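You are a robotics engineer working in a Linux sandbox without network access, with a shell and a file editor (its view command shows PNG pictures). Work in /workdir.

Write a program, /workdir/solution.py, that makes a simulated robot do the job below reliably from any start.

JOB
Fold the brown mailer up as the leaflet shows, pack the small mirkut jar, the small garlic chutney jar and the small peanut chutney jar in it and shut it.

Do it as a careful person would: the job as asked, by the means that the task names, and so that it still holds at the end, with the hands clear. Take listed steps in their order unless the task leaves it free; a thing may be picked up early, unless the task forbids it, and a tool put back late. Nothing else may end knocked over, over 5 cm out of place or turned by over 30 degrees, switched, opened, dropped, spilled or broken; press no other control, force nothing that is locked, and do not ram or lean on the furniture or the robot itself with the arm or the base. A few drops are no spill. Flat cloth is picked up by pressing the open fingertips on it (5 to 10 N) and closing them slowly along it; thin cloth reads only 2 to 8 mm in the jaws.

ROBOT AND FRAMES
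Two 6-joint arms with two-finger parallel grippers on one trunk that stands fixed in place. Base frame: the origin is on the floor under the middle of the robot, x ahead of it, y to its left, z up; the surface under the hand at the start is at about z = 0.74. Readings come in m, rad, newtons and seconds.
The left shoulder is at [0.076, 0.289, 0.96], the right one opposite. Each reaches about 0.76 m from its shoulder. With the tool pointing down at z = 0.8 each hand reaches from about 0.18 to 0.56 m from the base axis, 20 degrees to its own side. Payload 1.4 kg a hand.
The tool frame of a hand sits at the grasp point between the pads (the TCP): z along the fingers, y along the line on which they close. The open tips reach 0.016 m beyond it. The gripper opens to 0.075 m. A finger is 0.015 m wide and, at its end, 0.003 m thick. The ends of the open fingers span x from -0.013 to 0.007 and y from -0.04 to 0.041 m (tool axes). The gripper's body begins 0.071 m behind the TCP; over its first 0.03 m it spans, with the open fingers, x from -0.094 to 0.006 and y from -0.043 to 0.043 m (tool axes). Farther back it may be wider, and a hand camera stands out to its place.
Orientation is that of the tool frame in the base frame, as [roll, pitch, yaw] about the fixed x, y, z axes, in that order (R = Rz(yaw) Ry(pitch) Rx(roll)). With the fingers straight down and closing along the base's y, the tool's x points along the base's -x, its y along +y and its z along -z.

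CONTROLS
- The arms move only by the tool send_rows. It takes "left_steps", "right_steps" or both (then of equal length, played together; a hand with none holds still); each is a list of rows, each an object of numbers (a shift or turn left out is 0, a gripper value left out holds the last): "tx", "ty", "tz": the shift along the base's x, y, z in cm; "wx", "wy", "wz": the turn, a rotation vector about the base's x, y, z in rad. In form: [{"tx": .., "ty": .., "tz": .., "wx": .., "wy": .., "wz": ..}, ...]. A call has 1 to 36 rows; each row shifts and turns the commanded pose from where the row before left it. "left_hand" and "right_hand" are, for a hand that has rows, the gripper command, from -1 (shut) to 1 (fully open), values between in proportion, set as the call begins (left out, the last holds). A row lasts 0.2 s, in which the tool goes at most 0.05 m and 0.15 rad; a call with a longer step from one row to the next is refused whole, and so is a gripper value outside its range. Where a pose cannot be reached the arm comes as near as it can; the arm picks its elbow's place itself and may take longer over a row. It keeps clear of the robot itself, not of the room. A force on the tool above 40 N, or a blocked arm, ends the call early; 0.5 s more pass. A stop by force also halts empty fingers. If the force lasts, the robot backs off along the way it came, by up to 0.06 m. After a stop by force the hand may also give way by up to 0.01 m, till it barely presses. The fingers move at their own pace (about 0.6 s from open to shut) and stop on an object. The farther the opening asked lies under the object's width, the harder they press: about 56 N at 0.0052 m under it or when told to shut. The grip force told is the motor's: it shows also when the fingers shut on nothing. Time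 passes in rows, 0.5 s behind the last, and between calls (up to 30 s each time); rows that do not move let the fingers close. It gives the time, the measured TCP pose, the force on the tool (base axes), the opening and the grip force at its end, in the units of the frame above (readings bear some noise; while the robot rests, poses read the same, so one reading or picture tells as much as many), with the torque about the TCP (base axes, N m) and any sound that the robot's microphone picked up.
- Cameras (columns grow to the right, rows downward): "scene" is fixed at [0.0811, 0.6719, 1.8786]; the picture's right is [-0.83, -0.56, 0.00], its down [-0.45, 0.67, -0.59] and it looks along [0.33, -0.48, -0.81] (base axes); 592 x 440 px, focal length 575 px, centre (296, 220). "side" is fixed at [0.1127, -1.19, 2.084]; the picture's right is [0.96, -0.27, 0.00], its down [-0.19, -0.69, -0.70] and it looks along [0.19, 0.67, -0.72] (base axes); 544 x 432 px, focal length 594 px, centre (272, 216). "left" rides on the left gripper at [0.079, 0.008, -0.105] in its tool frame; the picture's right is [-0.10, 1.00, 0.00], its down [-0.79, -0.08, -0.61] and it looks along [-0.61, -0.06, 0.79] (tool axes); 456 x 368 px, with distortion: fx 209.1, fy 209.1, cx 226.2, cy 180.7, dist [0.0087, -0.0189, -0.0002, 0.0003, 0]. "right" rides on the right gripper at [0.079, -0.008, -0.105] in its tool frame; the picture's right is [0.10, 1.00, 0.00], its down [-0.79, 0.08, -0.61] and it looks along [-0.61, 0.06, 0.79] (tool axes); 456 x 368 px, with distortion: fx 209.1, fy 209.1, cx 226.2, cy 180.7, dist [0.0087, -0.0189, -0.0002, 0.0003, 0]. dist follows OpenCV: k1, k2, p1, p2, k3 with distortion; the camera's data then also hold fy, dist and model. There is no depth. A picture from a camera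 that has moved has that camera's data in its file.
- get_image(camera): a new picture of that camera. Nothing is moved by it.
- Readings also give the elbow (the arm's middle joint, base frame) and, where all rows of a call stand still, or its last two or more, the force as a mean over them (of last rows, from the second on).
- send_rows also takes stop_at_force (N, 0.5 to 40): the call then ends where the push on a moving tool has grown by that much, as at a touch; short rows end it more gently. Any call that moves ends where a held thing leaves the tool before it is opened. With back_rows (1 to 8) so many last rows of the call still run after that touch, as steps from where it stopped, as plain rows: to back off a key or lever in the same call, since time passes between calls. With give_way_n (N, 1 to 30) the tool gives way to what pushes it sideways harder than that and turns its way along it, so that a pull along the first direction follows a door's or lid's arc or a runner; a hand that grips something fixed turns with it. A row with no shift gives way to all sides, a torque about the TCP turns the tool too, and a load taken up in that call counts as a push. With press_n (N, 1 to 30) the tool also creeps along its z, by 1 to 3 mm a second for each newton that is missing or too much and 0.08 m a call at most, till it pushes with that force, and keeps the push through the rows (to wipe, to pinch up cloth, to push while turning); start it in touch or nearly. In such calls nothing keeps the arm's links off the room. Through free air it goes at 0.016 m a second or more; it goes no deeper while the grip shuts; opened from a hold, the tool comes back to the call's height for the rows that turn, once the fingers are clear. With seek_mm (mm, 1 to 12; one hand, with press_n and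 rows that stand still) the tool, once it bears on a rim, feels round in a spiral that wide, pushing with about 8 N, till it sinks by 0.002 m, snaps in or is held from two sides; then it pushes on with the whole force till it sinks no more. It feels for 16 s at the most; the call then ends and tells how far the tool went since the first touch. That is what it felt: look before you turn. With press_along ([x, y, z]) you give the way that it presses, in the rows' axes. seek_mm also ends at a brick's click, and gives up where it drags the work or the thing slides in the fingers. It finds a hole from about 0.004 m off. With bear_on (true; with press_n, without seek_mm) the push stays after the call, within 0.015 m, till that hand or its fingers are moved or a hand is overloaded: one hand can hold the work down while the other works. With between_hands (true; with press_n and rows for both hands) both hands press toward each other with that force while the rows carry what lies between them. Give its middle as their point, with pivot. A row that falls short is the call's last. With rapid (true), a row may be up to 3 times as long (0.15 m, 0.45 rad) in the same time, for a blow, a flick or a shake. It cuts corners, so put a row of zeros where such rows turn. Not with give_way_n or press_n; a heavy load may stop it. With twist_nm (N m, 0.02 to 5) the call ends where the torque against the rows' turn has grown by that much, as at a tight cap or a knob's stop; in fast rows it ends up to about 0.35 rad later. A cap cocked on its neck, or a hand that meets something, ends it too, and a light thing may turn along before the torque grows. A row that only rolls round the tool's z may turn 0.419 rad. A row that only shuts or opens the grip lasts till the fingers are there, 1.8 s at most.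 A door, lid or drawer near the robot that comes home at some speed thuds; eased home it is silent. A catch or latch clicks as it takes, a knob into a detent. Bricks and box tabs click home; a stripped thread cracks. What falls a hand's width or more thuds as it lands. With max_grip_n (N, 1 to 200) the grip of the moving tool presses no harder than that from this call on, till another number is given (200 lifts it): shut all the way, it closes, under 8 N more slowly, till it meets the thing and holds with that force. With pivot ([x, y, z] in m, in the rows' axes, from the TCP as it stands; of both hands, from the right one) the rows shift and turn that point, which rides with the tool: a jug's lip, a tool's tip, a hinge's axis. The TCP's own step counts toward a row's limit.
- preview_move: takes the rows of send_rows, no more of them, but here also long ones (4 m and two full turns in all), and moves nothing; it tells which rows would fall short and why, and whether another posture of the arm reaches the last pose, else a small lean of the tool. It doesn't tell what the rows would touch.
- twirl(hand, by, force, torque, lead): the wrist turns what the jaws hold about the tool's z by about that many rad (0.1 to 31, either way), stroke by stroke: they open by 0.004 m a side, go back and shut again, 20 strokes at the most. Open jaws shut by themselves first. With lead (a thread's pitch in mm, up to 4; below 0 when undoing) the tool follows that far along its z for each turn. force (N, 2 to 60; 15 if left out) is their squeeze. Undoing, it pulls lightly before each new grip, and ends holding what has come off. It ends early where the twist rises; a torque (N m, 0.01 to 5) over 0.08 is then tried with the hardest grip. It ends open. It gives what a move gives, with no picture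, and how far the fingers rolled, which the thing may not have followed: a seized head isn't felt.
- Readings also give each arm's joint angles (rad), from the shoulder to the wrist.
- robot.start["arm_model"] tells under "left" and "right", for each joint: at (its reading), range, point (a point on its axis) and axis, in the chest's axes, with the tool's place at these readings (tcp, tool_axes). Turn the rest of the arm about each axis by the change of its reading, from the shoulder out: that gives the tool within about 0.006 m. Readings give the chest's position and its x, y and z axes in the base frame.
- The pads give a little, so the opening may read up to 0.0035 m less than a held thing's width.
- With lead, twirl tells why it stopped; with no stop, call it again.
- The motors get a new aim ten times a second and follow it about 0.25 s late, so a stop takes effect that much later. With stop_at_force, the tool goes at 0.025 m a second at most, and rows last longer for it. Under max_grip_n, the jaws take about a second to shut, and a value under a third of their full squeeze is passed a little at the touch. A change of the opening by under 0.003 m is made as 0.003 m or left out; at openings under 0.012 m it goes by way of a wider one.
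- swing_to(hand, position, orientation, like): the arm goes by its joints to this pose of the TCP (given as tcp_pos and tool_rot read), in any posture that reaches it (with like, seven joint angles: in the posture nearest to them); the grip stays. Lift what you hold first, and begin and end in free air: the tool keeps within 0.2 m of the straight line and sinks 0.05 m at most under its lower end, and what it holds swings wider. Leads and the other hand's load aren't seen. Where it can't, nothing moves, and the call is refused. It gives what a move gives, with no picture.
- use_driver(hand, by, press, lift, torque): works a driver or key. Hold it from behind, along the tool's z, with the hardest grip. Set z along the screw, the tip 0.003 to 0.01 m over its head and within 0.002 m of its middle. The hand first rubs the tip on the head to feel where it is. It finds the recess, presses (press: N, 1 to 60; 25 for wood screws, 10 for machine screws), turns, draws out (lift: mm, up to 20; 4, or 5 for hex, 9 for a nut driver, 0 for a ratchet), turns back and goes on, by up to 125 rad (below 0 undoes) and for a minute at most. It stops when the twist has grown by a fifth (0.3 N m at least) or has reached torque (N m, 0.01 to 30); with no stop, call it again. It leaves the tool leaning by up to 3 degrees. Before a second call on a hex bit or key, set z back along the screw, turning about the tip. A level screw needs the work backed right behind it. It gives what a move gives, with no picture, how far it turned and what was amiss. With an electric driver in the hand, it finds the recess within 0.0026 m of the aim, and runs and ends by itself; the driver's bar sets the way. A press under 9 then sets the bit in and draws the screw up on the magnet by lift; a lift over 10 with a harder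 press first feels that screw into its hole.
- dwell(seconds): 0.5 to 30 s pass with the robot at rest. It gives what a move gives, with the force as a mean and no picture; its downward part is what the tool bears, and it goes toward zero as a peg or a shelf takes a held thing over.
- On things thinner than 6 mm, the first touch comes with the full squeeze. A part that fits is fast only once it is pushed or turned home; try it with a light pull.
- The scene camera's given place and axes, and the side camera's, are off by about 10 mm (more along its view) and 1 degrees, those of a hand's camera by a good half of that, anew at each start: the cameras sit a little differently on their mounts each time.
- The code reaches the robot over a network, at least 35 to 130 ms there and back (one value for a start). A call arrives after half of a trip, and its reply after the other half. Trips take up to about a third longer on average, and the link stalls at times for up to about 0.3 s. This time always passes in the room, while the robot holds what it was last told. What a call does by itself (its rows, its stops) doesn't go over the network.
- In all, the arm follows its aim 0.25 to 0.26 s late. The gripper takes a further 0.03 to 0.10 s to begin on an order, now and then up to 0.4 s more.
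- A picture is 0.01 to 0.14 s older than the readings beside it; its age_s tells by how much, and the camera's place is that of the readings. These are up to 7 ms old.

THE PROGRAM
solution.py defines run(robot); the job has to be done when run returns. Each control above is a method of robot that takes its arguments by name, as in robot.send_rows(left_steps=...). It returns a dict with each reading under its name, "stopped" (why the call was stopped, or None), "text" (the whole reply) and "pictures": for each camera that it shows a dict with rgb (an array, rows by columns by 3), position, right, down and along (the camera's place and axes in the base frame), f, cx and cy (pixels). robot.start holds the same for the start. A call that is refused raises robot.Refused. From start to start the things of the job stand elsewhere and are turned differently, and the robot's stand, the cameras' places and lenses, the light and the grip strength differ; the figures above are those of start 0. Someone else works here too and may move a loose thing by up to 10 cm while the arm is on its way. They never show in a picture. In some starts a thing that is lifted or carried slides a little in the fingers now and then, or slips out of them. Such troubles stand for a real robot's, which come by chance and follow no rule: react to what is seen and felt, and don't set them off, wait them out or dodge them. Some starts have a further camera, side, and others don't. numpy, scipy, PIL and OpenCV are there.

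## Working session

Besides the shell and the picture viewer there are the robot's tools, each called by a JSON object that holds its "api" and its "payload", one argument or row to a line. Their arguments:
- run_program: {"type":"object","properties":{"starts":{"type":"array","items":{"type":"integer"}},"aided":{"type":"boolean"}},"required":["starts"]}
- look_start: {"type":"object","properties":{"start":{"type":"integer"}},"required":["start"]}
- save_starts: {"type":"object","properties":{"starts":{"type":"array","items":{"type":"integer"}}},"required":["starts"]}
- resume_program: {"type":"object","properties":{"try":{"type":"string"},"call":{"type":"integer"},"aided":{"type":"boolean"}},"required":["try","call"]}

Start 0 reads:
t: 0.0
left_tcp_pos: [0.3203, 0.0916, 0.9527]
left_tool_rot: [3.124, -0.01, -3.14]
left_ft_force: [-0.2, -0.6, -0.6]
left_moment: [0.01, -0.01, 0.01]
left_finger_gap: 0.075
left_finger_force: 0.0
left_joint angles: [0.604, 0.394, 0.0, 1.463, 1.306, 1.578, 0.606]
left_elbow: [0.16, 0.2312, 1.2041]
right_tcp_pos: [0.251, -0.478, 0.9918]
right_tool_rot: [-3.126, 0.002, 3.14]
right_ft_force: [0.8, -0.4, 0.0]
right_moment: [-0.01, -0.05, -0.01]
right_finger_gap: 0.075
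right_finger_force: 0.1
right_joint angles: [-0.642, 0.077, 0.0, 1.7, 1.354, 1.583, -0.641]
right_elbow: [0.0919, -0.324, 1.2229]
chest position: [-0.0, -0.0002, 0.9599]
chest axes: [[1.0, 0.0, 0.0], [0.0, 1.0, 0.0], [0.0, 0.0, 1.0]]
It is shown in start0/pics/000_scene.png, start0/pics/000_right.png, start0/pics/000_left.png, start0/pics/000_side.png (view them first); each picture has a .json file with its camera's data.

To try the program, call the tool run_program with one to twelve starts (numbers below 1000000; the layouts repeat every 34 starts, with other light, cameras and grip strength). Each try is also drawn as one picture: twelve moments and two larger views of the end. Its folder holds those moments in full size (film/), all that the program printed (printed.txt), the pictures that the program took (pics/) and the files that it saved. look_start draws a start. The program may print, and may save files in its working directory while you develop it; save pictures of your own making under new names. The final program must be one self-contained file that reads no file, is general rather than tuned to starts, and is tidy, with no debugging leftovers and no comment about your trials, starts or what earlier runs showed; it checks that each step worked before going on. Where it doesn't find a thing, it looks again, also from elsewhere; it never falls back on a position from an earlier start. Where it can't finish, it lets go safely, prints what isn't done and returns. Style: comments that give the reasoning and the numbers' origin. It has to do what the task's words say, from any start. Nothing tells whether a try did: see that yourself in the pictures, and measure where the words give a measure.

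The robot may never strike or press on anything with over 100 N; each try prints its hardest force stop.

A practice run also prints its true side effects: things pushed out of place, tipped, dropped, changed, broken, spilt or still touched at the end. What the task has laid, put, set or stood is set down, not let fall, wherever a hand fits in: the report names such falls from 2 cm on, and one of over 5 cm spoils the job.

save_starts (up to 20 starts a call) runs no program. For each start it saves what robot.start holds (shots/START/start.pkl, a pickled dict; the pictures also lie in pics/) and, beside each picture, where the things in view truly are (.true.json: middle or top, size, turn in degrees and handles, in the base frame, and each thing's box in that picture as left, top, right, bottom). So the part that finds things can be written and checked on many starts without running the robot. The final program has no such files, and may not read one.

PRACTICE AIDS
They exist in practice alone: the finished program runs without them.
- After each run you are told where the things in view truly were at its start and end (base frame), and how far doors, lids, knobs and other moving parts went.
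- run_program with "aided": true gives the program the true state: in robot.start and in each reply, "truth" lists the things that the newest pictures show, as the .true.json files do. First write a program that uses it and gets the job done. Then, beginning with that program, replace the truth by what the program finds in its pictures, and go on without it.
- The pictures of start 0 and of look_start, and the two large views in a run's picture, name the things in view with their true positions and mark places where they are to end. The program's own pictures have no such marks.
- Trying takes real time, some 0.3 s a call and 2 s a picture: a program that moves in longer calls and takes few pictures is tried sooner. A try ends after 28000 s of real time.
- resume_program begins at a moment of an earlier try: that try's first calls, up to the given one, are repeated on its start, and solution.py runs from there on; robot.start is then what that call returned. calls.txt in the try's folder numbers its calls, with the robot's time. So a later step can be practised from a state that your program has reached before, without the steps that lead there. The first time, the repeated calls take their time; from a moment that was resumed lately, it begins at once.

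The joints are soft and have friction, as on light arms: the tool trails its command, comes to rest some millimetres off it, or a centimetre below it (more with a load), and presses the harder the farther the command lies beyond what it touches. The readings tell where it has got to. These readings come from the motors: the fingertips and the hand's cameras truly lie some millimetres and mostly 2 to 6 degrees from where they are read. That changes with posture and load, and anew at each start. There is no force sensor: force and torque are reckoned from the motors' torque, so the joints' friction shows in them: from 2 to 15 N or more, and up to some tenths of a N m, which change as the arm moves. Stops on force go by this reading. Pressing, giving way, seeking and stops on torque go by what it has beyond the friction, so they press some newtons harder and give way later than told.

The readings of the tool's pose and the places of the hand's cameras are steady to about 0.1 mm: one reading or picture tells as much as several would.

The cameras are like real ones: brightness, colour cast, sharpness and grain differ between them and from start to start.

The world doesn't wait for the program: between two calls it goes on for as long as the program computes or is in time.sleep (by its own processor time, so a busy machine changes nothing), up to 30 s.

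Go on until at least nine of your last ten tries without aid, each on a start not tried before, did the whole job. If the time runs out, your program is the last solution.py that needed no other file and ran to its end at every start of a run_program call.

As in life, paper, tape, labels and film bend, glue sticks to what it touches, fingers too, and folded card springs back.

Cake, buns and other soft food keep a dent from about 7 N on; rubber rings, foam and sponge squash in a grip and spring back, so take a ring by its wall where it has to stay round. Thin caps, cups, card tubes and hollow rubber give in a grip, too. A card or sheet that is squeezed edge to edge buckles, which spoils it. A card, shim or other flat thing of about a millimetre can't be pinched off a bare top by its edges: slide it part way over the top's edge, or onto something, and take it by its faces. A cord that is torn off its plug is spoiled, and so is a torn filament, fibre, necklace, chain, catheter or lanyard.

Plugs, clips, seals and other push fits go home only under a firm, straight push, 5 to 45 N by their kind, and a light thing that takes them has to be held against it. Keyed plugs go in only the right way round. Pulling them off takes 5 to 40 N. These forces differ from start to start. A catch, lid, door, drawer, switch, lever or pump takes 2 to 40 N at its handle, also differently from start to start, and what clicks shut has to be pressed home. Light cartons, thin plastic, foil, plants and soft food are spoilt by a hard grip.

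```bash
cd /workdir; ls -laR . | head -100; cat start0/pics/*.json; nproc; free -g; python3 -c "import sys; print(sys.version)"; pip list 2>/dev/null
```

```text
.:
total 16
drwxr-xr-x  4 agent agent 4096 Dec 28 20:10 .
drwxr-xr-x 22 root  root  4096 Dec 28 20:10 ..
drwxr-xr-x  2 agent agent 4096 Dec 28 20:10 pics
drwxr-xr-x  3 agent agent 4096 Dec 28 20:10 start0

./pics:
total 8
drwxr-xr-x 2 agent agent 4096 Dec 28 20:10 .
drwxr-xr-x 4 agent agent 4096 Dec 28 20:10 ..

./start0:
total 12
drwxr-xr-x 3 agent agent 4096 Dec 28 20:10 .
drwxr-xr-x 4 agent agent 4096 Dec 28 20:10 ..
drwxr-xr-x 2 agent agent 4096 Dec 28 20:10 pics

./start0/pics:
total 1356
drwxr-xr-x 2 agent agent   4096 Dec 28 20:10 .
drwxr-xr-x 3 agent agent   4096 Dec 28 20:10 ..
-rw-r--r-- 1 agent agent    277 Jan  1  1970 000_left.json
-rw-r--r-- 1 agent agent 270939 Jan  1  1970 000_left.png
-rw-r--r-- 1 agent agent    277 Jan  1  1970 000_right.json
-rw-r--r-- 1 agent agent 274833 Jan  1  1970 000_right.png
-rw-r--r-- 1 agent agent    198 Jan  1  1970 000_scene.json
-rw-r--r-- 1 agent agent 443681 Jan  1  1970 000_scene.png
-rw-r--r-- 1 agent agent    194 Jan  1  1970 000_side.json
-rw-r--r-- 1 agent agent 361585 Jan  1  1970 000_side.png
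{"position": [0.2428, 0.0986, 1.0592], "right": [0.0966, 0.9952, 0.0147], "down": [0.793, -0.0858, 0.6032], "along": [0.6016, -0.0466, -0.7974], "f": 209.1, "cx": 226.2, "cy": 180.7, "fy": 209.1, "dist": [0.0087, -0.0189, -0.0002, 0.0003, 0], "model": "radial", "age_s": 0.024}{"position": [0.1713, -0.4841, 1.0965], "right": [-0.096, 0.9952, -0.0169], "down": [0.7854, 0.0861, 0.613], "along": [0.6116, 0.0456, -0.7899], "f": 209.1, "cx": 226.2, "cy": 180.7, "fy": 209.1, "dist": [0.0087, -0.0189, -0.0002, 0.0003, 0], "model": "radial", "age_s": 0.017}{"position": [0.0811, 0.6719, 1.8786], "right": [-0.8286, -0.5598, 0.0], "down": [-0.4539, 0.6718, -0.5853], "along": [0.3277, -0.485, -0.8108], "f": 575.0, "cx": 296.0, "cy": 220.0, "age_s": 0.032}{"position": [0.1127, -1.19, 2.084], "right": [0.9631, -0.2692, 0.0], "down": [-0.1933, -0.6915, -0.696], "along": [0.1874, 0.6703, -0.718], "f": 593.5, "cx": 272.0, "cy": 216.0, "age_s": 0.016}2
               total        used        free      shared  buff/cache   available
Mem:               3           0           3           0           0           3
Swap:              0           0           0
3.13.15 (main, Aug  5 2026, 12:25:43) [GCC 15.3.0]
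```

View /workdir/start0/pics/000_scene.png

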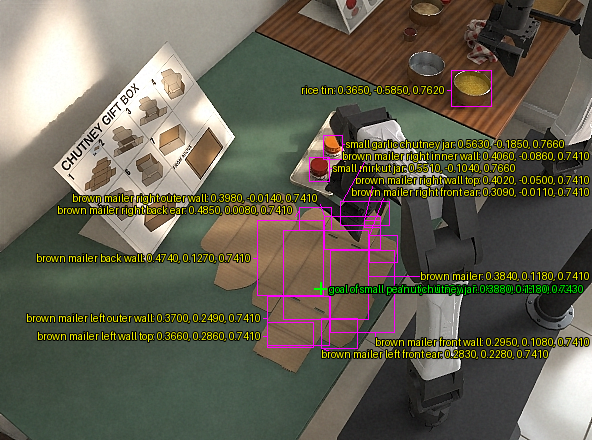

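View /workdir/start0/pics/000_right.png

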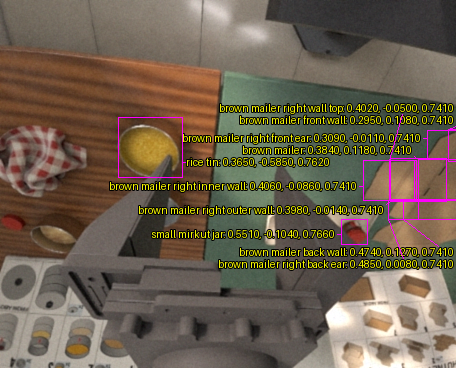

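View /workdir/start0/pics/000_left.png

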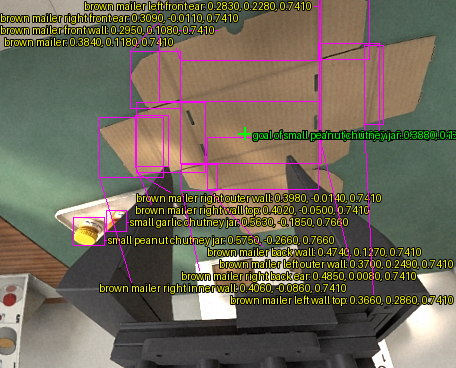

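View /workdir/start0/pics/000_side.png

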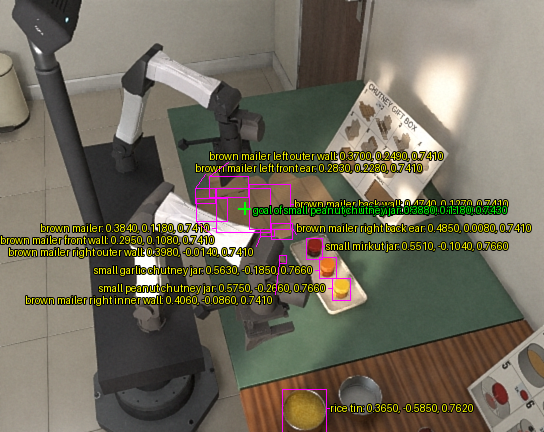

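{"api": "save_starts", "payload": {
  "starts": [0,1,2,3,4,5,6,7,8,9,10,11,12,13,14,15,16]
}}

```text
shots/0: start.pkl, pics/000_scene.true.json, pics/000_right.true.json, pics/000_left.true.json, pics/000_side.true.json
shots/1: start.pkl, pics/000_scene.true.json, pics/000_right.true.json, pics/000_left.true.json, pics/000_side.true.json
shots/2: start.pkl, pics/000_scene.true.json, pics/000_right.true.json, pics/000_left.true.json, pics/000_side.true.json
shots/3: start.pkl, pics/000_scene.true.json, pics/000_right.true.json, pics/000_left.true.json, pics/000_side.true.json
shots/4: start.pkl, pics/000_scene.true.json, pics/000_right.true.json, pics/000_left.true.json, pics/000_side.true.json
shots/5: start.pkl, pics/000_scene.true.json, pics/000_right.true.json, pics/000_left.true.json, pics/000_side.true.json
shots/6: start.pkl, pics/000_scene.true.json, pics/000_right.true.json, pics/000_left.true.json, pics/000_side.true.json
shots/7: start.pkl, pics/000_scene.true.json, pics/000_right.true.json, pics/000_left.true.json, pics/000_side.true.json
shots/8: start.pkl, pics/000_scene.true.json, pics/000_right.true.json, pics/000_left.true.json, pics/000_side.true.json
shots/9: start.pkl, pics/000_scene.true.json, pics/000_right.true.json, pics/000_left.true.json, pics/000_side.true.json
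shots/10: start.pkl, pics/000_scene.true.json, pics/000_right.true.json, pics/000_left.true.json, pics/000_side.true.json
shots/11: start.pkl, pics/000_scene.true.json, pics/000_right.true.json, pics/000_left.true.json, pics/000_side.true.json
shots/12: start.pkl, pics/000_scene.true.json, pics/000_right.true.json, pics/000_left.true.json, pics/000_side.true.json
shots/13: start.pkl, pics/000_scene.true.json, pics/000_right.true.json, pics/000_left.true.json, pics/000_side.true.json
shots/14: start.pkl, pics/000_scene.true.json, pics/000_right.true.json, pics/000_left.true.json, pics/000_side.true.json
shots/15: start.pkl, pics/000_scene.true.json, pics/000_right.true.json, pics/000_left.true.json, pics/000_side.true.json
shots/16: start.pkl, pics/000_scene.true.json, pics/000_right.true.json, pics/000_left.true.json, pics/000_side.true.json
```

{"api": "save_starts", "payload": {
  "starts": [17,18,19,20,21,22,23,24,25,26,27,28,29,30,31,32,33]
}}

```text
shots/17: start.pkl, pics/000_scene.true.json, pics/000_right.true.json, pics/000_left.true.json, pics/000_side.true.json
shots/18: start.pkl, pics/000_scene.true.json, pics/000_right.true.json, pics/000_left.true.json, pics/000_side.true.json
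shots/19: start.pkl, pics/000_scene.true.json, pics/000_right.true.json, pics/000_left.true.json, pics/000_side.true.json
shots/20: start.pkl, pics/000_scene.true.json, pics/000_right.true.json, pics/000_left.true.json, pics/000_side.true.json
shots/21: start.pkl, pics/000_scene.true.json, pics/000_right.true.json, pics/000_left.true.json, pics/000_side.true.json
shots/22: start.pkl, pics/000_scene.true.json, pics/000_right.true.json, pics/000_left.true.json, pics/000_side.true.json
shots/23: start.pkl, pics/000_scene.true.json, pics/000_right.true.json, pics/000_left.true.json, pics/000_side.true.json
shots/24: start.pkl, pics/000_scene.true.json, pics/000_right.true.json, pics/000_left.true.json, pics/000_side.true.json
shots/25: start.pkl, pics/000_scene.true.json, pics/000_right.true.json, pics/000_left.true.json, pics/000_side.true.json
shots/26: start.pkl, pics/000_scene.true.json, pics/000_right.true.json, pics/000_left.true.json, pics/000_side.true.json
shots/27: start.pkl, pics/000_scene.true.json, pics/000_right.true.json, pics/000_left.true.json, pics/000_side.true.json
shots/28: start.pkl, pics/000_scene.true.json, pics/000_right.true.json, pics/000_left.true.json, pics/000_side.true.json
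shots/29: start.pkl, pics/000_scene.true.json, pics/000_right.true.json, pics/000_left.true.json, pics/000_side.true.json
shots/30: start.pkl, pics/000_scene.true.json, pics/000_right.true.json, pics/000_left.true.json, pics/000_side.true.json
shots/31: start.pkl, pics/000_scene.true.json, pics/000_right.true.json, pics/000_left.true.json, pics/000_side.true.json
shots/32: start.pkl, pics/000_scene.true.json, pics/000_right.true.json, pics/000_left.true.json, pics/000_side.true.json
shots/33: start.pkl, pics/000_scene.true.json, pics/000_right.true.json, pics/000_left.true.json, pics/000_side.true.json
```

```bash
cd /workdir; ls shots/0 shots/0/pics; cat shots/0/pics/000_scene.true.json | python3 -m json.tool --compact; python3 - <<'E'
import pickle
d=pickle.load(open('shots/0/start.pkl','rb'))
for k,v in d.items():
    if k=='pictures':
        for c,p in v.items(): print(c,{a:(b if a!='rgb' else b.shape) for a,b in p.items()})
    else: print(k,repr(v))
import numpy, scipy, cv2, PIL
print(numpy.__version__, scipy.__version__, cv2.__version__, PIL.__version__)
E
python3 -c "import matplotlib" ; python3 -c "import mujoco"
```

```text
shots/0:
pics
start.pkl

shots/0/pics:
000_left.json
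000_left.png
000_left.true.json
000_right.json
000_right.png
000_right.true.json
000_scene.json
000_scene.png
000_scene.true.json
000_side.json
000_side.png
000_side.true.json
{"time_s":0.0,"things":[{"name":"brown mailer","centre":[0.384,0.118,0.741],"size":[0.196,0.113,0.003],"yaw":-84.0,"tilt":0,"foot_top_z":[0.74,0.743],"box":[283,230,368,319]},{"name":"small mirkut jar","centre":[0.551,-0.104,0.766],"size":[0.047,0.047,0.044],"yaw":-152.0,"tilt":0,"foot_top_z":[0.744,0.788],"box":[309,157,329,181]},{"name":"brown mailer inside","top":[0.388,0.118,0.743],"size":[0.152,0.086],"yaw":-84.0},{"name":"small garlic chutney jar","centre":[0.563,-0.185,0.766],"size":[0.047,0.047,0.044],"yaw":-152.0,"tilt":0,"foot_top_z":[0.744,0.788],"box":[323,135,342,159]},{"name":"small peanut chutney jar","centre":[0.575,-0.266,0.766],"size":[0.047,0.047,0.044],"yaw":-152.0,"tilt":0,"foot_top_z":[0.744,0.788]},{"name":"brown mailer front wall","centre":[0.295,0.108,0.741],"moves":"turns","axis":[-0.11,0.99,0.0],"pivot":[0.328,0.112,0.741],"now":0.0,"shut_open":[90.0,0.0],"box":[330,250,394,332]},{"name":"brown mailer right front ear","centre":[0.309,-0.011,0.741],"handles":[[0.315,-0.03,0.741]],"moves":"turns","axis":[-0.99,-0.11,0.0],"pivot":[0.304,0.014,0.741],"now":-0.0,"shut_open":[90.0,0.0],"box":[369,235,397,262]},{"name":"brown mailer right outer wall","centre":[0.398,-0.014,0.741],"moves":"turns","axis":[-0.99,-0.11,0.0],"pivot":[0.395,0.02,0.741],"now":-0.0,"shut_open":[90.0,0.0],"box":[324,216,380,249]},{"name":"brown mailer left front ear","centre":[0.283,0.228,0.741],"handles":[[0.285,0.247,0.741]],"moves":"turns","axis":[0.99,0.11,0.0],"pivot":[0.284,0.202,0.741],"now":-0.0,"shut_open":[90.0,0.0],"box":[321,318,357,348]},{"name":"brown mailer right wall top","centre":[0.402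,-0.05,0.741],"moves":"turns","axis":[-0.99,-0.11,0.0],"pivot":[0.402,-0.047,0.741],"now":0.0,"shut_open":[90.0,0.0],"box":[364,220,380,227]},{"name":"brown mailer back wall","centre":[0.474,0.127,0.741],"moves":"turns","axis":[0.11,-0.99,0.0],"pivot":[0.44,0.124,0.741],"now":-0.0,"shut_open":[90.0,0.0],"box":[257,220,323,295]},{"name":"brown mailer left outer wall","centre":[0.37,0.249,0.741],"moves":"turns","axis":[0.99,0.11,0.0],"pivot":[0.374,0.215,0.741],"now":-0.0,"shut_open":[90.0,0.0],"box":[267,296,329,345]},{"name":"brown mailer right back ear","centre":[0.485,0.008,0.741],"handles":[[0.483,-0.012,0.741]],"moves":"turns","axis":[-0.99,-0.11,0.0],"pivot":[0.484,0.033,0.741],"now":0.0,"shut_open":[90.0,0.0],"box":[299,207,331,230]},{"name":"rice tin","centre":[0.365,-0.585,0.762],"size":[0.1,0.1,0.045],"yaw":-90.0,"tilt":0,"foot_top_z":[0.74,0.785],"box":[451,70,491,106]},{"name":"brown mailer right inner wall","centre":[0.406,-0.086,0.741],"handles":[[0.409,-0.111,0.741]],"moves":"turns","axis":[-0.99,-0.11,0.0],"pivot":[0.402,-0.053,0.741],"now":0.0,"shut_open":[90.0,0.0],"box":[340,201,389,225]},{"name":"brown mailer left wall top","centre":[0.366,0.286,0.741],"moves":"turns","axis":[0.99,0.11,0.0],"pivot":[0.366,0.282,0.741],"now":0.0,"shut_open":[90.0,0.0],"box":[267,322,313,347]}]}
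stopped None
text 't: 0.0\nleft_tcp_pos: [0.3203, 0.0916, 0.9527]\nleft_tool_rot: [3.124, -0.01, -3.14]\nleft_ft_force: [-0.2, -0.6, -0.6]\nleft_moment: [0.01, -0.01, 0.01]\nleft_finger_gap: 0.075\nleft_finger_force: 0.0\nleft_joint angles: [0.604, 0.394, 0.0, 1.463, 1.306, 1.578, 0.606]\nleft_elbow: [0.16, 0.2312, 1.2041]\nright_tcp_pos: [0.251, -0.478, 0.9918]\nright_tool_rot: [-3.126, 0.002, 3.14]\nright_ft_force: [0.8, -0.4, 0.0]\nright_moment: [-0.01, -0.05, -0.01]\nright_finger_gap: 0.075\nright_finger_force: 0.1\nright_joint angles: [-0.642, 0.077, 0.0, 1.7, 1.354, 1.583, -0.641]\nright_elbow: [0.0919, -0.324, 1.2229]\nchest position: [-0.0, -0.0002, 0.9599]\nchest axes: [[1.0, 0.0, 0.0], [0.0, 1.0, 0.0], [0.0, 0.0, 1.0]]'
t 0.0
left_tcp_pos [0.3203, 0.0916, 0.9527]
left_tool_rot [3.124, -0.01, -3.14]
left_ft_force [-0.2, -0.6, -0.6]
left_moment [0.01, -0.01, 0.01]
left_finger_gap 0.075
left_finger_force 0.0
left_joint angles [0.604, 0.394, 0.0, 1.463, 1.306, 1.578, 0.606]
left_elbow [0.16, 0.2312, 1.2041]
right_tcp_pos [0.251, -0.478, 0.9918]
right_tool_rot [-3.126, 0.002, 3.14]
right_ft_force [0.8, -0.4, 0.0]
right_moment [-0.01, -0.05, -0.01]
right_finger_gap 0.075
right_finger_force 0.1
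right_joint angles [-0.642, 0.077, 0.0, 1.7, 1.354, 1.583, -0.641]
right_elbow [0.0919, -0.324, 1.2229]
chest position [-0.0, -0.0002, 0.9599]
chest axes [[1.0, 0.0, 0.0], [0.0, 1.0, 0.0], [0.0, 0.0, 1.0]]
scene {'position': array([0.0811, 0.6719, 1.8786]), 'right': array([-0.8286, -0.5598,  0.    ]), 'down': array([-0.4539,  0.6718, -0.5853]), 'along': array([ 0.3277, -0.485 , -0.8108]), 'f': 575.0, 'cx': 296.0, 'cy': 220.0, 'age_s': 0.032, 'rgb': (440, 592, 3)}
right {'position': array([ 0.1713, -0.4841,  1.0965]), 'right': array([-0.096 ,  0.9952, -0.0169]), 'down': array([0.7854, 0.0861, 0.613 ]), 'along': array([ 0.6116,  0.0456, -0.7899]), 'f': 209.1, 'cx': 226.2, 'cy': 180.7, 'fy': 209.1, 'dist': array([ 0.0087, -0.0189, -0.0002,  0.0003,  0.    ]), 'model': 'radial', 'age_s': 0.017, 'rgb': (368, 456, 3)}
left {'position': array([0.2428, 0.0986, 1.0592]), 'right': array([0.0966, 0.9952, 0.0147]), 'down': array([ 0.793 , -0.0858,  0.6032]), 'along': array([ 0.6016, -0.0466, -0.7974]), 'f': 209.1, 'cx': 226.2, 'cy': 180.7, 'fy': 209.1, 'dist': array([ 0.0087, -0.0189, -0.0002,  0.0003,  0.    ]), 'model': 'radial', 'age_s': 0.024, 'rgb': (368, 456, 3)}
side {'position': array([ 0.1127, -1.19  ,  2.084 ]), 'right': array([ 0.9631, -0.2692,  0.    ]), 'down': array([-0.1933, -0.6915, -0.696 ]), 'along': array([ 0.1874,  0.6703, -0.718 ]), 'f': 593.5, 'cx': 272.0, 'cy': 216.0, 'age_s': 0.016, 'rgb': (432, 544, 3)}
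arm_model {'left': {'at': [0.60423, 0.39375, 0.0, 1.46171, 1.30463, 1.57848, 0.60511], 'range': [[-2.58309, 3.01942], [-1.53589, 2.05949], [0.0, 0.0], [0.03491, 3.05433], [-1.53589, 1.53589], [0.03491, 3.10669], [-2.05949, 2.05949]], 'point': [[0.06, 0.3, -0.0409], [0.0764, 0.2886, 0.0], [0.0764, 0.2886, 0.0], [0.1598, 0.2311, 0.2438], [0.3672, 0.0879, 0.2326], [0.3986, 0.0663, 0.1579], [0.3657, 0.0893, 0.1233]], 'axis': [[0.0, 0.0, -1.0], [0.5681, 0.823, 0.0], [0.0, 0.0, 0.0], [0.5681, 0.823, 0.0], [0.5681, 0.823, 0.0], [0.8228, -0.568, -0.0185], [0.0109, -0.0168, 0.9998]], 'slides': [False, False, False, False, False, False, False], 'tcp': [0.3203, 0.0915, -0.0072], 'tool_axes': [[-0.9999, -0.0009, 0.0109], [-0.0007, 0.9999, 0.0168], [-0.0109, 0.0168, -0.9998]]}, 'right': {'at': [-0.64228, 0.0761, 0.0, 1.69978, 1.35472, 1.58214, -0.64036], 'range': [[-2.58309, 3.01942], [-1.53589, 2.05949], [0.0, 0.0], [0.03491, 3.05433], [-1.53589, 1.53589], [0.03491, 3.10669], [-2.05949, 2.05949]], 'point': [[0.06, -0.3, -0.0409], [0.076, -0.312, 0.0], [0.076, -0.312, 0.0], [0.0921, -0.324, 0.2632], [0.294, -0.475, 0.2721], [0.3262, -0.4991, 0.1985], [0.2947, -0.476, 0.1628]], 'axis': [[0.0, 0.0, 1.0], [0.599, 0.8008, 0.0], [0.0, 0.0, 0.0], [0.599, 0.8008, 0.0], [0.599, 0.8008, 0.0], [-0.8007, 0.5989, -0.0108], [0.0019, -0.0156, -0.9999]], 'slides': [False, False, False, False, False, False, False], 'tcp': [0.2509, -0.478, 0.0317], 'tool_axes': [[-1.0, 0.0019, -0.0019], [0.0019, 0.9999, -0.0156], [0.0019, -0.0156, -0.9999]]}}
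2.3.5 1.16.1 4.12.0 12.3.0Traceback (most recent call last):
  File "<string>", line 1, in <module>
    import matplotlib
ModuleNotFoundError: No module named 'matplotlib'
```

```bash
cd /workdir; python3 -c "import mujoco; print(mujoco.__version__)"; python3 - <<'E'
import importlib.metadata as m
print(sorted((d.metadata['Name'],d.version) for d in m.distributions()))
E
mkdir -p v tools; python3 - <<'E'
from PIL import Image
for c in ['scene','side','left','right']:
    im=Image.open(f'shots/0/pics/000_{c}.png'); im.resize((im.width*2,im.height*2),Image.LANCZOS).save(f'v/{c}.png')
E
```

```text
3.10.0
[('PyOpenGL', '3.1.10'), ('absl-py', '2.2.2'), ('etils', '1.12.0'), ('fsspec', '2024.12.0'), ('glfw', '2.10.0'), ('importlib_resources', '6.4.4'), ('mujoco', '3.10.0'), ('numpy', '2.3.5'), ('opencv-python-headless', '4.12.0.88'), ('pillow', '12.3.0'), ('scipy', '1.16.1'), ('typing_extensions', '4.15.0'), ('zipp', '3.21.0')]
```

View /workdir/v/scene.png

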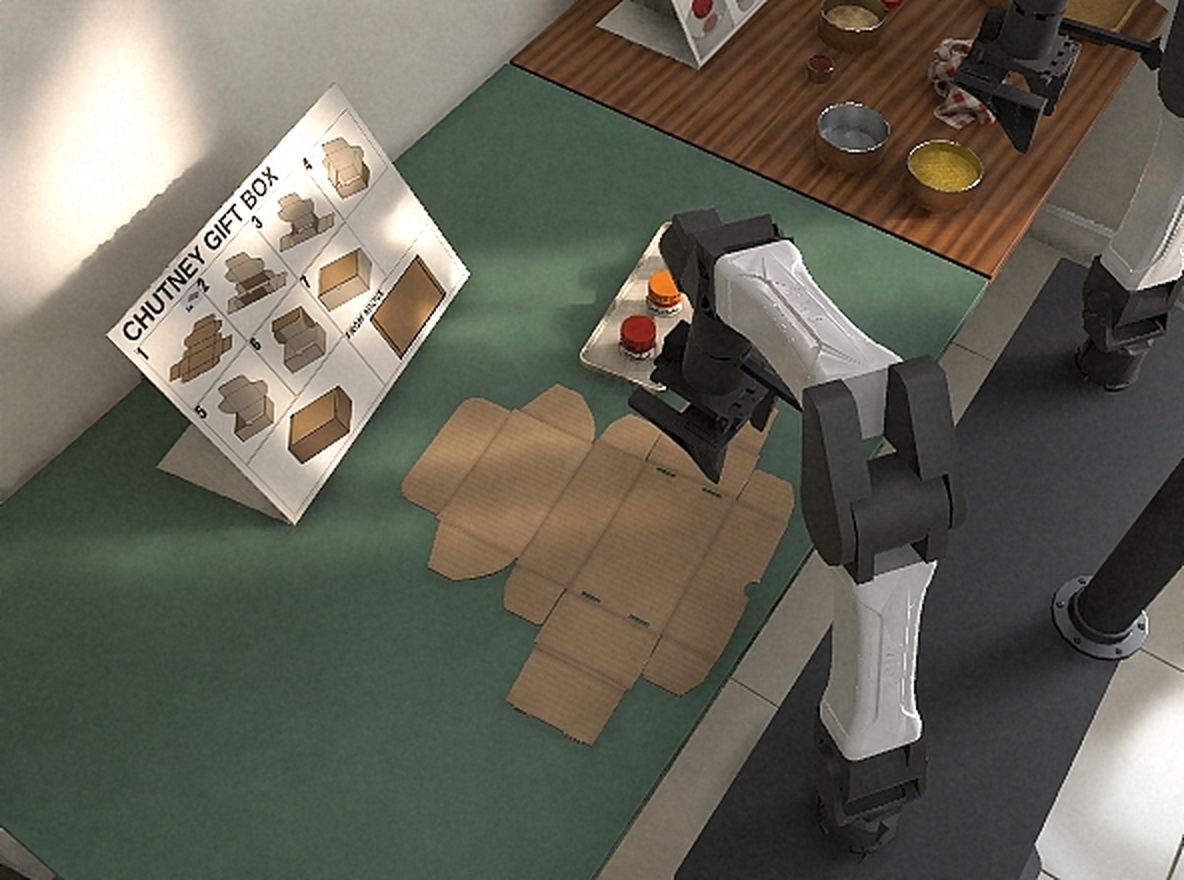

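View /workdir/v/left.png

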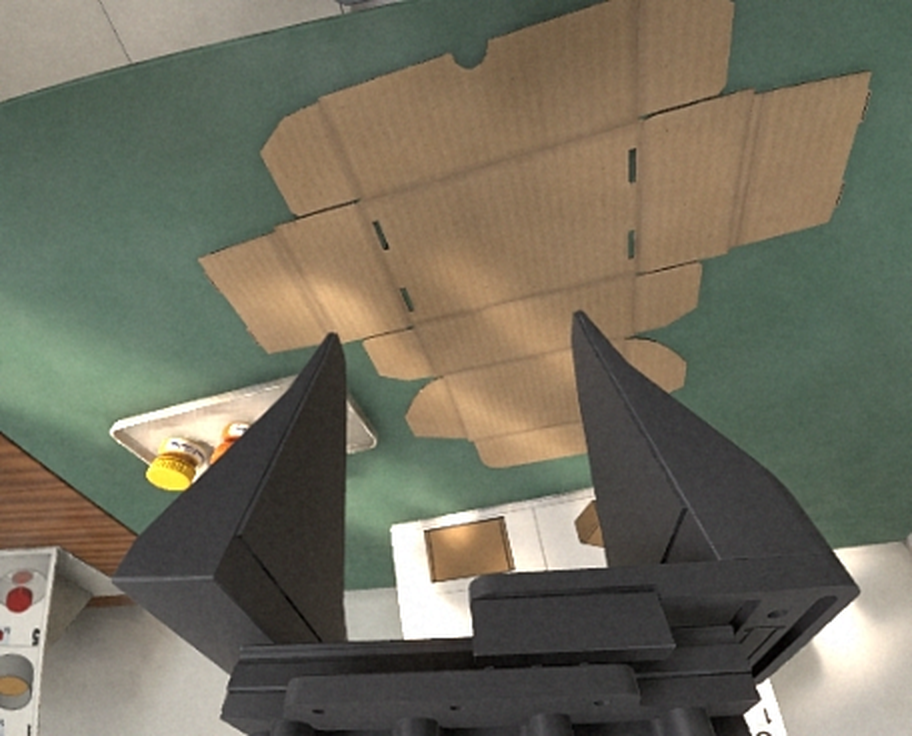

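```bash
cd /workdir; python3 - <<'E'
import json,glob,pickle
from PIL import Image, ImageDraw
allnames={}
for s in range(34):
    T={}
    for f in glob.glob(f'shots/{s}/pics/*.true.json'):
        for t in json.load(open(f))['things']: T[t['name']]=t
    for n in T: allnames.setdefault(n,[]).append(s)
    d=pickle.load(open(f'shots/{s}/start.pkl','rb'))
    m=T['brown mailer']
    print(s,m['centre'],m['size'],m['yaw'],T.get('brown mailer inside',{}).get('size'),[ (n.split()[1][:3],T[n]['centre'][:2],T[n]['size'][1:]) for n in T if 'jar' in n], list(d['pictures']), d['chest position'], d['left_tcp_pos'],d['right_tcp_pos'])
for n in allnames: print(n,len(allnames[n]))
for k in range(3):
    W=Image.new('RGB',(592*3,440*4))
    for i in range(12):
        s=k*12+i
        if s>33: break
        im=Image.open(f'shots/{s}/pics/000_scene.png').convert('RGB'); ImageDraw.Draw(im).text((5,5),str(s),fill='red')
        W.paste(im,((i%3)*592,(i//3)*440))
    W.save(f'v/all{k}.png')
E
```

```text
0 [0.384, 0.118, 0.741] [0.196, 0.113, 0.003] -84.0 [0.152, 0.086] [('mir', [0.551, -0.104], [0.047, 0.044]), ('gar', [0.563, -0.185], [0.047, 0.044]), ('pea', [0.575, -0.266], [0.047, 0.044])] ['scene', 'right', 'left', 'side'] [-0.0, -0.0002, 0.9599] [0.3203, 0.0916, 0.9527] [0.251, -0.478, 0.9918]
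1 [0.427, 0.072, 0.741] [0.196, 0.113, 0.003] -90.0 [0.152, 0.086] [('mir', [0.685, -0.253], [0.047, 0.044]), ('gar', [0.608, -0.281], [0.047, 0.044]), ('pea', [0.531, -0.309], [0.047, 0.044])] ['scene', 'right', 'left', 'side'] [0.0001, -0.0, 0.9598] [0.2713, 0.0352, 0.9898] [0.2786, -0.5753, 0.9539]
2 [0.473, 0.098, 0.741] [0.196, 0.113, 0.003] -77.0 [0.152, 0.086] [('mir', [0.43, -0.196], [0.047, 0.044]), ('gar', [0.478, -0.263], [0.047, 0.044]), ('pea', [0.526, -0.329], [0.047, 0.044])] ['scene', 'right', 'left', 'side'] [0.0001, -0.0001, 0.96] [0.2704, 0.0433, 0.9528] [0.2321, -0.4947, 0.9868]
3 [0.394, 0.241, 0.741] [0.196, 0.113, 0.003] -119.0 [0.152, 0.086] [('mir', [0.478, -0.095], [0.047, 0.044]), ('gar', [0.555, -0.123], [0.047, 0.044]), ('pea', [0.632, -0.151], [0.047, 0.044])] ['scene', 'right', 'left', 'side'] [-0.0001, 0.0, 0.9601] [0.3582, 0.1644, 0.9514] [0.2813, -0.4386, 0.9504]
4 [0.487, 0.219, 0.741] [0.196, 0.113, 0.003] -76.0 [0.152, 0.086] [('mir', [0.522, -0.18], [0.047, 0.044]), ('gar', [0.44, -0.188], [0.047, 0.044]), ('pea', [0.359, -0.195], [0.047, 0.044])] ['scene', 'right', 'left', 'side'] [-0.0, -0.0001, 0.9601] [0.3079, 0.1261, 0.9527] [0.2665, -0.4547, 1.0004]
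5 [0.391, 0.145, 0.741] [0.196, 0.113, 0.003] -100.0 [0.152, 0.086] [('mir', [0.428, -0.191], [0.047, 0.044]), ('gar', [0.496, -0.237], [0.047, 0.044]), ('pea', [0.564, -0.282], [0.047, 0.044])] ['scene', 'right', 'left', 'side'] [0.0001, -0.0, 0.96] [0.259, 0.0819, 0.9903] [0.2451, -0.4839, 1.0016]
6 [0.415, 0.156, 0.741] [0.196, 0.113, 0.003] -82.0 [0.152, 0.086] [('mir', [0.668, -0.229], [0.047, 0.044]), ('gar', [0.588, -0.25], [0.047, 0.044]), ('pea', [0.509, -0.27], [0.047, 0.044])] ['scene', 'right', 'left', 'side'] [-0.0001, 0.0001, 0.96] [0.3105, 0.1268, 0.9522] [0.3301, -0.2153, 0.972]
7 [0.466, 0.241, 0.741] [0.196, 0.113, 0.003] -80.0 [0.152, 0.086] [('mir', [0.394, -0.087], [0.047, 0.044]), ('gar', [0.468, -0.121], [0.047, 0.044]), ('pea', [0.542, -0.156], [0.047, 0.044]), ('tra', [0.468, -0.121], [0.12, 0.014])] ['scene', 'right', 'left', 'side'] [-0.0001, 0.0001, 0.96] [0.3413, 0.1973, 0.953] [0.3127, -0.1157, 0.9531]
8 [0.462, 0.09, 0.741] [0.196, 0.113, 0.003] -133.0 [0.152, 0.086] [('mir', [0.405, -0.251], [0.047, 0.044]), ('gar', [0.476, -0.291], [0.047, 0.044]), ('pea', [0.548, -0.331], [0.047, 0.044])] ['scene', 'right', 'left', 'side'] [0.0, 0.0001, 0.96] [0.2673, 0.0526, 1.002] [0.2752, -0.5752, 0.9536]
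9 [0.374, 0.126, 0.741] [0.196, 0.113, 0.003] -83.0 [0.152, 0.086] [('mir', [0.561, -0.295], [0.047, 0.044]), ('gar', [0.554, -0.214], [0.047, 0.044]), ('pea', [0.547, -0.132], [0.047, 0.044])] ['scene', 'right', 'left', 'side'] [-0.0, 0.0, 0.9601] [0.3114, 0.1182, 0.9929] [0.2472, -0.4829, 0.9998]
10 [0.471, 0.095, 0.741] [0.196, 0.113, 0.003] -120.0 [0.152, 0.086] [('mir', [0.619, -0.3], [0.047, 0.044]), ('gar', [0.678, -0.243], [0.047, 0.044]), ('pea', [0.737, -0.187], [0.047, 0.044])] ['scene', 'right', 'left', 'side'] [-0.0001, 0.0, 0.9599] [0.2628, 0.0711, 0.987] [0.239, -0.487, 1.0066]
11 [0.494, 0.239, 0.741] [0.196, 0.113, 0.003] -79.0 [0.152, 0.086] [('mir', [0.415, -0.104], [0.047, 0.044]), ('gar', [0.43, -0.185], [0.047, 0.044]), ('pea', [0.445, -0.265], [0.047, 0.044]), ('tra', [0.43, -0.185], [0.12, 0.014])] ['scene', 'right', 'left', 'side'] [0.0, -0.0001, 0.9599] [0.3092, 0.131, 0.9526] [0.3572, -0.1694, 0.9516]
12 [0.41, 0.161, 0.741] [0.196, 0.113, 0.003] -121.0 [0.152, 0.086] [('mir', [0.569, -0.143], [0.047, 0.044]), ('gar', [0.556, -0.224], [0.047, 0.044]), ('pea', [0.542, -0.305], [0.047, 0.044])] ['scene', 'right', 'left', 'side'] [-0.0002, -0.0001, 0.9601] [0.3087, 0.1259, 1.0095] [0.2511, -0.4762, 0.9818]
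13 [0.353, 0.22, 0.741] [0.196, 0.113, 0.003] -26.0 [0.152, 0.086] [('mir', [0.263, -0.163], [0.047, 0.044]), ('gar', [0.343, -0.182], [0.047, 0.044]), ('pea', [0.423, -0.2], [0.047, 0.044])] ['scene', 'right', 'left', 'side'] [0.0001, 0.0001, 0.9602] [0.2939, 0.1548, 1.0194] [0.3394, -0.5096, 0.9529]
14 [0.378, 0.208, 0.741] [0.196, 0.113, 0.003] -72.0 [0.152, 0.086] [('mir', [0.411, -0.312], [0.047, 0.044]), ('gar', [0.406, -0.23], [0.047, 0.044]), ('pea', [0.402, -0.148], [0.047, 0.044]), ('tra', [0.406, -0.23], [0.12, 0.014])] ['scene', 'right', 'left', 'side'] [-0.0, 0.0, 0.9603] [0.3199, 0.0976, 0.9532] [0.3517, -0.1786, 0.9525]
15 [0.464, 0.346, 0.741] [0.196, 0.113, 0.003] -73.0 [0.152, 0.086] [('mir', [0.604, -0.235], [0.047, 0.044]), ('gar', [0.583, -0.156], [0.047, 0.044]), ('pea', [0.563, -0.076], [0.047, 0.044])] ['scene', 'right', 'left', 'side'] [0.0001, 0.0001, 0.9601] [0.3226, 0.2278, 0.9765] [0.3619, -0.4722, 0.9528]
16 [0.365, 0.115, 0.741] [0.196, 0.113, 0.003] -94.0 [0.152, 0.086] [('mir', [0.497, -0.322], [0.047, 0.044]), ('gar', [0.416, -0.308], [0.047, 0.044]), ('pea', [0.335, -0.295], [0.047, 0.044])] ['scene', 'right', 'left', 'side'] [0.0001, -0.0001, 0.9598] [0.2656, 0.0633, 1.0135] [0.2664, -0.5815, 0.9536]
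17 [0.473, 0.137, 0.741] [0.196, 0.113, 0.003] -89.0 [0.152, 0.086] [('mir', [0.578, -0.253], [0.047, 0.044]), ('gar', [0.659, -0.255], [0.047, 0.044]), ('pea', [0.741, -0.256], [0.047, 0.044])] ['scene', 'right', 'left', 'side'] [-0.0, -0.0001, 0.96] [0.2613, 0.0824, 0.9983] [0.3031, -0.5533, 0.9518]
18 [0.373, 0.223, 0.741] [0.196, 0.113, 0.003] -64.0 [0.152, 0.086] [('mir', [0.48, -0.192], [0.047, 0.044]), ('gar', [0.406, -0.157], [0.047, 0.044]), ('pea', [0.333, -0.121], [0.047, 0.044]), ('tra', [0.406, -0.157], [0.12, 0.014])] ['scene', 'right', 'left', 'side'] [0.0001, 0.0001, 0.9599] [0.3523, 0.1814, 0.953] [0.3163, -0.1082, 0.9792]
19 [0.378, 0.095, 0.741] [0.196, 0.113, 0.003] -81.0 [0.152, 0.086] [('mir', [0.598, -0.341], [0.047, 0.044]), ('gar', [0.517, -0.334], [0.047, 0.044]), ('pea', [0.435, -0.326], [0.047, 0.044])] ['scene', 'right', 'left', 'side'] [-0.0001, 0.0, 0.9601] [0.3267, 0.0728, 0.9531] [0.213, -0.5116, 0.9752]
20 [0.368, 0.194, 0.741] [0.196, 0.113, 0.003] -126.0 [0.152, 0.086] [('mir', [0.52, -0.227], [0.047, 0.044]), ('gar', [0.441, -0.248], [0.047, 0.044]), ('pea', [0.362, -0.269], [0.047, 0.044]), ('tra', [0.441, -0.248], [0.12, 0.014])] ['scene', 'right', 'left', 'side'] [0.0001, -0.0, 0.9599] [0.3193, 0.0944, 0.9527] [0.3373, -0.2048, 0.9517]
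21 [0.413, -0.023, 0.741] [0.196, 0.113, 0.003] -51.0 [0.152, 0.086] [('mir', [0.352, -0.264], [0.047, 0.044]), ('gar', [0.344, -0.345], [0.047, 0.044]), ('pea', [0.336, -0.427], [0.047, 0.044]), ('tra', [0.344, -0.345], [0.12, 0.014])] ['scene', 'right', 'left', 'side'] [0.0001, -0.0, 0.9601] [0.2735, -0.0111, 0.9533] [0.367, -0.343, 0.9515]
22 [0.423, 0.17, 0.741] [0.196, 0.113, 0.003] -90.0 [0.152, 0.086] [('mir', [0.496, -0.304], [0.047, 0.044]), ('gar', [0.578, -0.302], [0.047, 0.044]), ('pea', [0.66, -0.301], [0.047, 0.044])] ['scene', 'right', 'left', 'side'] [0.0, 0.0, 0.96] [0.267, 0.0545, 0.9541] [0.2969, -0.5611, 0.9534]
23 [0.414, 0.269, 0.741] [0.196, 0.113, 0.003] -83.0 [0.152, 0.086] [('mir', [0.562, -0.213], [0.047, 0.044]), ('gar', [0.555, -0.132], [0.047, 0.044]), ('pea', [0.547, -0.05], [0.047, 0.044])] ['scene', 'right', 'left', 'side'] [-0.0, 0.0001, 0.96] [0.2961, 0.1544, 1.012] [0.2839, -0.4345, 0.9513]
24 [0.415, 0.115, 0.741] [0.196, 0.113, 0.003] -114.0 [0.152, 0.086] [('mir', [0.658, -0.235], [0.047, 0.044]), ('gar', [0.577, -0.247], [0.047, 0.044]), ('pea', [0.496, -0.26], [0.047, 0.044]), ('tra', [0.577, -0.247], [0.12, 0.014])] ['scene', 'right', 'left', 'side'] [0.0, 0.0001, 0.9601] [0.2597, 0.0813, 1.0166] [0.3289, -0.2179, 0.952]
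25 [0.432, 0.056, 0.741] [0.196, 0.113, 0.003] -103.0 [0.152, 0.086] [('mir', [0.601, -0.372], [0.047, 0.044]), ('gar', [0.535, -0.323], [0.047, 0.044]), ('pea', [0.47, -0.273], [0.047, 0.044]), ('tra', [0.535, -0.323], [0.12, 0.014])] ['scene', 'right', 'left', 'side'] [-0.0, -0.0001, 0.9602] [0.2666, 0.0598, 0.9769] [0.3518, -0.331, 0.952]
26 [0.406, 0.12, 0.741] [0.196, 0.113, 0.003] -104.0 [0.152, 0.086] [('mir', [0.509, -0.218], [0.047, 0.044]), ('gar', [0.514, -0.3], [0.047, 0.044]), ('pea', [0.519, -0.382], [0.047, 0.044])] ['scene', 'right', 'left', 'side'] [0.0, 0.0, 0.96] [0.2694, 0.0366, 0.9538] [0.2806, -0.5756, 0.9533]
27 [0.485, 0.201, 0.741] [0.196, 0.113, 0.003] -59.0 [0.152, 0.086] [('mir', [0.544, -0.331], [0.047, 0.044]), ('gar', [0.505, -0.259], [0.047, 0.044]), ('pea', [0.466, -0.187], [0.047, 0.044])] ['scene', 'right', 'left', 'side'] [-0.0001, 0.0, 0.96] [0.3104, 0.1263, 0.9528] [0.2532, -0.4756, 1.0198]
28 [0.373, 0.326, 0.741] [0.196, 0.113, 0.003] -117.0 [0.152, 0.086] [('mir', [0.515, -0.064], [0.047, 0.044]), ('gar', [0.557, -0.134], [0.047, 0.044]), ('pea', [0.6, -0.204], [0.047, 0.044])] ['scene', 'right', 'left', 'side'] [0.0001, -0.0001, 0.96] [0.2891, 0.1676, 1.0082] [0.2883, -0.4186, 0.9855]
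29 [0.456, 0.173, 0.741] [0.196, 0.113, 0.003] -60.0 [0.152, 0.086] [('mir', [0.498, -0.116], [0.047, 0.044]), ('gar', [0.547, -0.181], [0.047, 0.044]), ('pea', [0.597, -0.246], [0.047, 0.044])] ['scene', 'right', 'left', 'side'] [-0.0, -0.0, 0.9602] [0.2994, 0.1487, 1.0066] [0.3255, -0.5266, 0.9518]
30 [0.406, 0.265, 0.741] [0.196, 0.113, 0.003] -105.0 [0.152, 0.086] [('mir', [0.457, -0.108], [0.047, 0.044]), ('gar', [0.532, -0.141], [0.047, 0.044]), ('pea', [0.607, -0.174], [0.047, 0.044])] ['scene', 'right', 'left', 'side'] [0.0001, 0.0, 0.9599] [0.2903, 0.1638, 1.0125] [0.3557, -0.4892, 0.9507]
31 [0.411, 0.294, 0.741] [0.196, 0.113, 0.003] -147.0 [0.152, 0.086] [('mir', [0.604, -0.152], [0.047, 0.044]), ('gar', [0.527, -0.123], [0.047, 0.044]), ('pea', [0.451, -0.094], [0.047, 0.044])] ['scene', 'right', 'left', 'side'] [0.0001, 0.0, 0.96] [0.3552, 0.2288, 0.9521] [0.2864, -0.4238, 0.9837]
32 [0.41, 0.222, 0.741] [0.196, 0.113, 0.003] -115.0 [0.152, 0.086] [('mir', [0.397, -0.243], [0.047, 0.044]), ('gar', [0.417, -0.163], [0.047, 0.044]), ('pea', [0.438, -0.084], [0.047, 0.044]), ('tra', [0.417, -0.163], [0.12, 0.014])] ['scene', 'right', 'left', 'side'] [-0.0001, -0.0001, 0.9599] [0.3558, 0.1713, 0.9528] [0.3229, -0.0879, 0.9524]
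33 [0.418, 0.226, 0.741] [0.196, 0.113, 0.003] -119.0 [0.152, 0.086] [('mir', [0.396, -0.31], [0.047, 0.044]), ('gar', [0.433, -0.237], [0.047, 0.044]), ('pea', [0.469, -0.163], [0.047, 0.044]), ('tra', [0.433, -0.237], [0.12, 0.014])] ['scene', 'right', 'left', 'side'] [0.0, -0.0002, 0.9599] [0.3148, 0.1097, 0.9522] [0.3592, -0.1626, 0.9515]
brown mailer 34
small mirkut jar 34
brown mailer inside 34
small garlic chutney jar 34
small peanut chutney jar 34
brown mailer front wall 34
brown mailer right front ear 34
brown mailer right outer wall 33
brown mailer left front ear 29
brown mailer right wall top 32
brown mailer back wall 33
brown mailer left outer wall 28
brown mailer right back ear 29
rice tin 20
brown mailer right inner wall 32
brown mailer left wall top 15
top lunch tin 14
brown mailer left inner wall 5
brown mailer right lid wing 8
brown mailer lid 5
brown mailer left back ear 10
jar tray 10
napkin 2
mirkut pot 1
```

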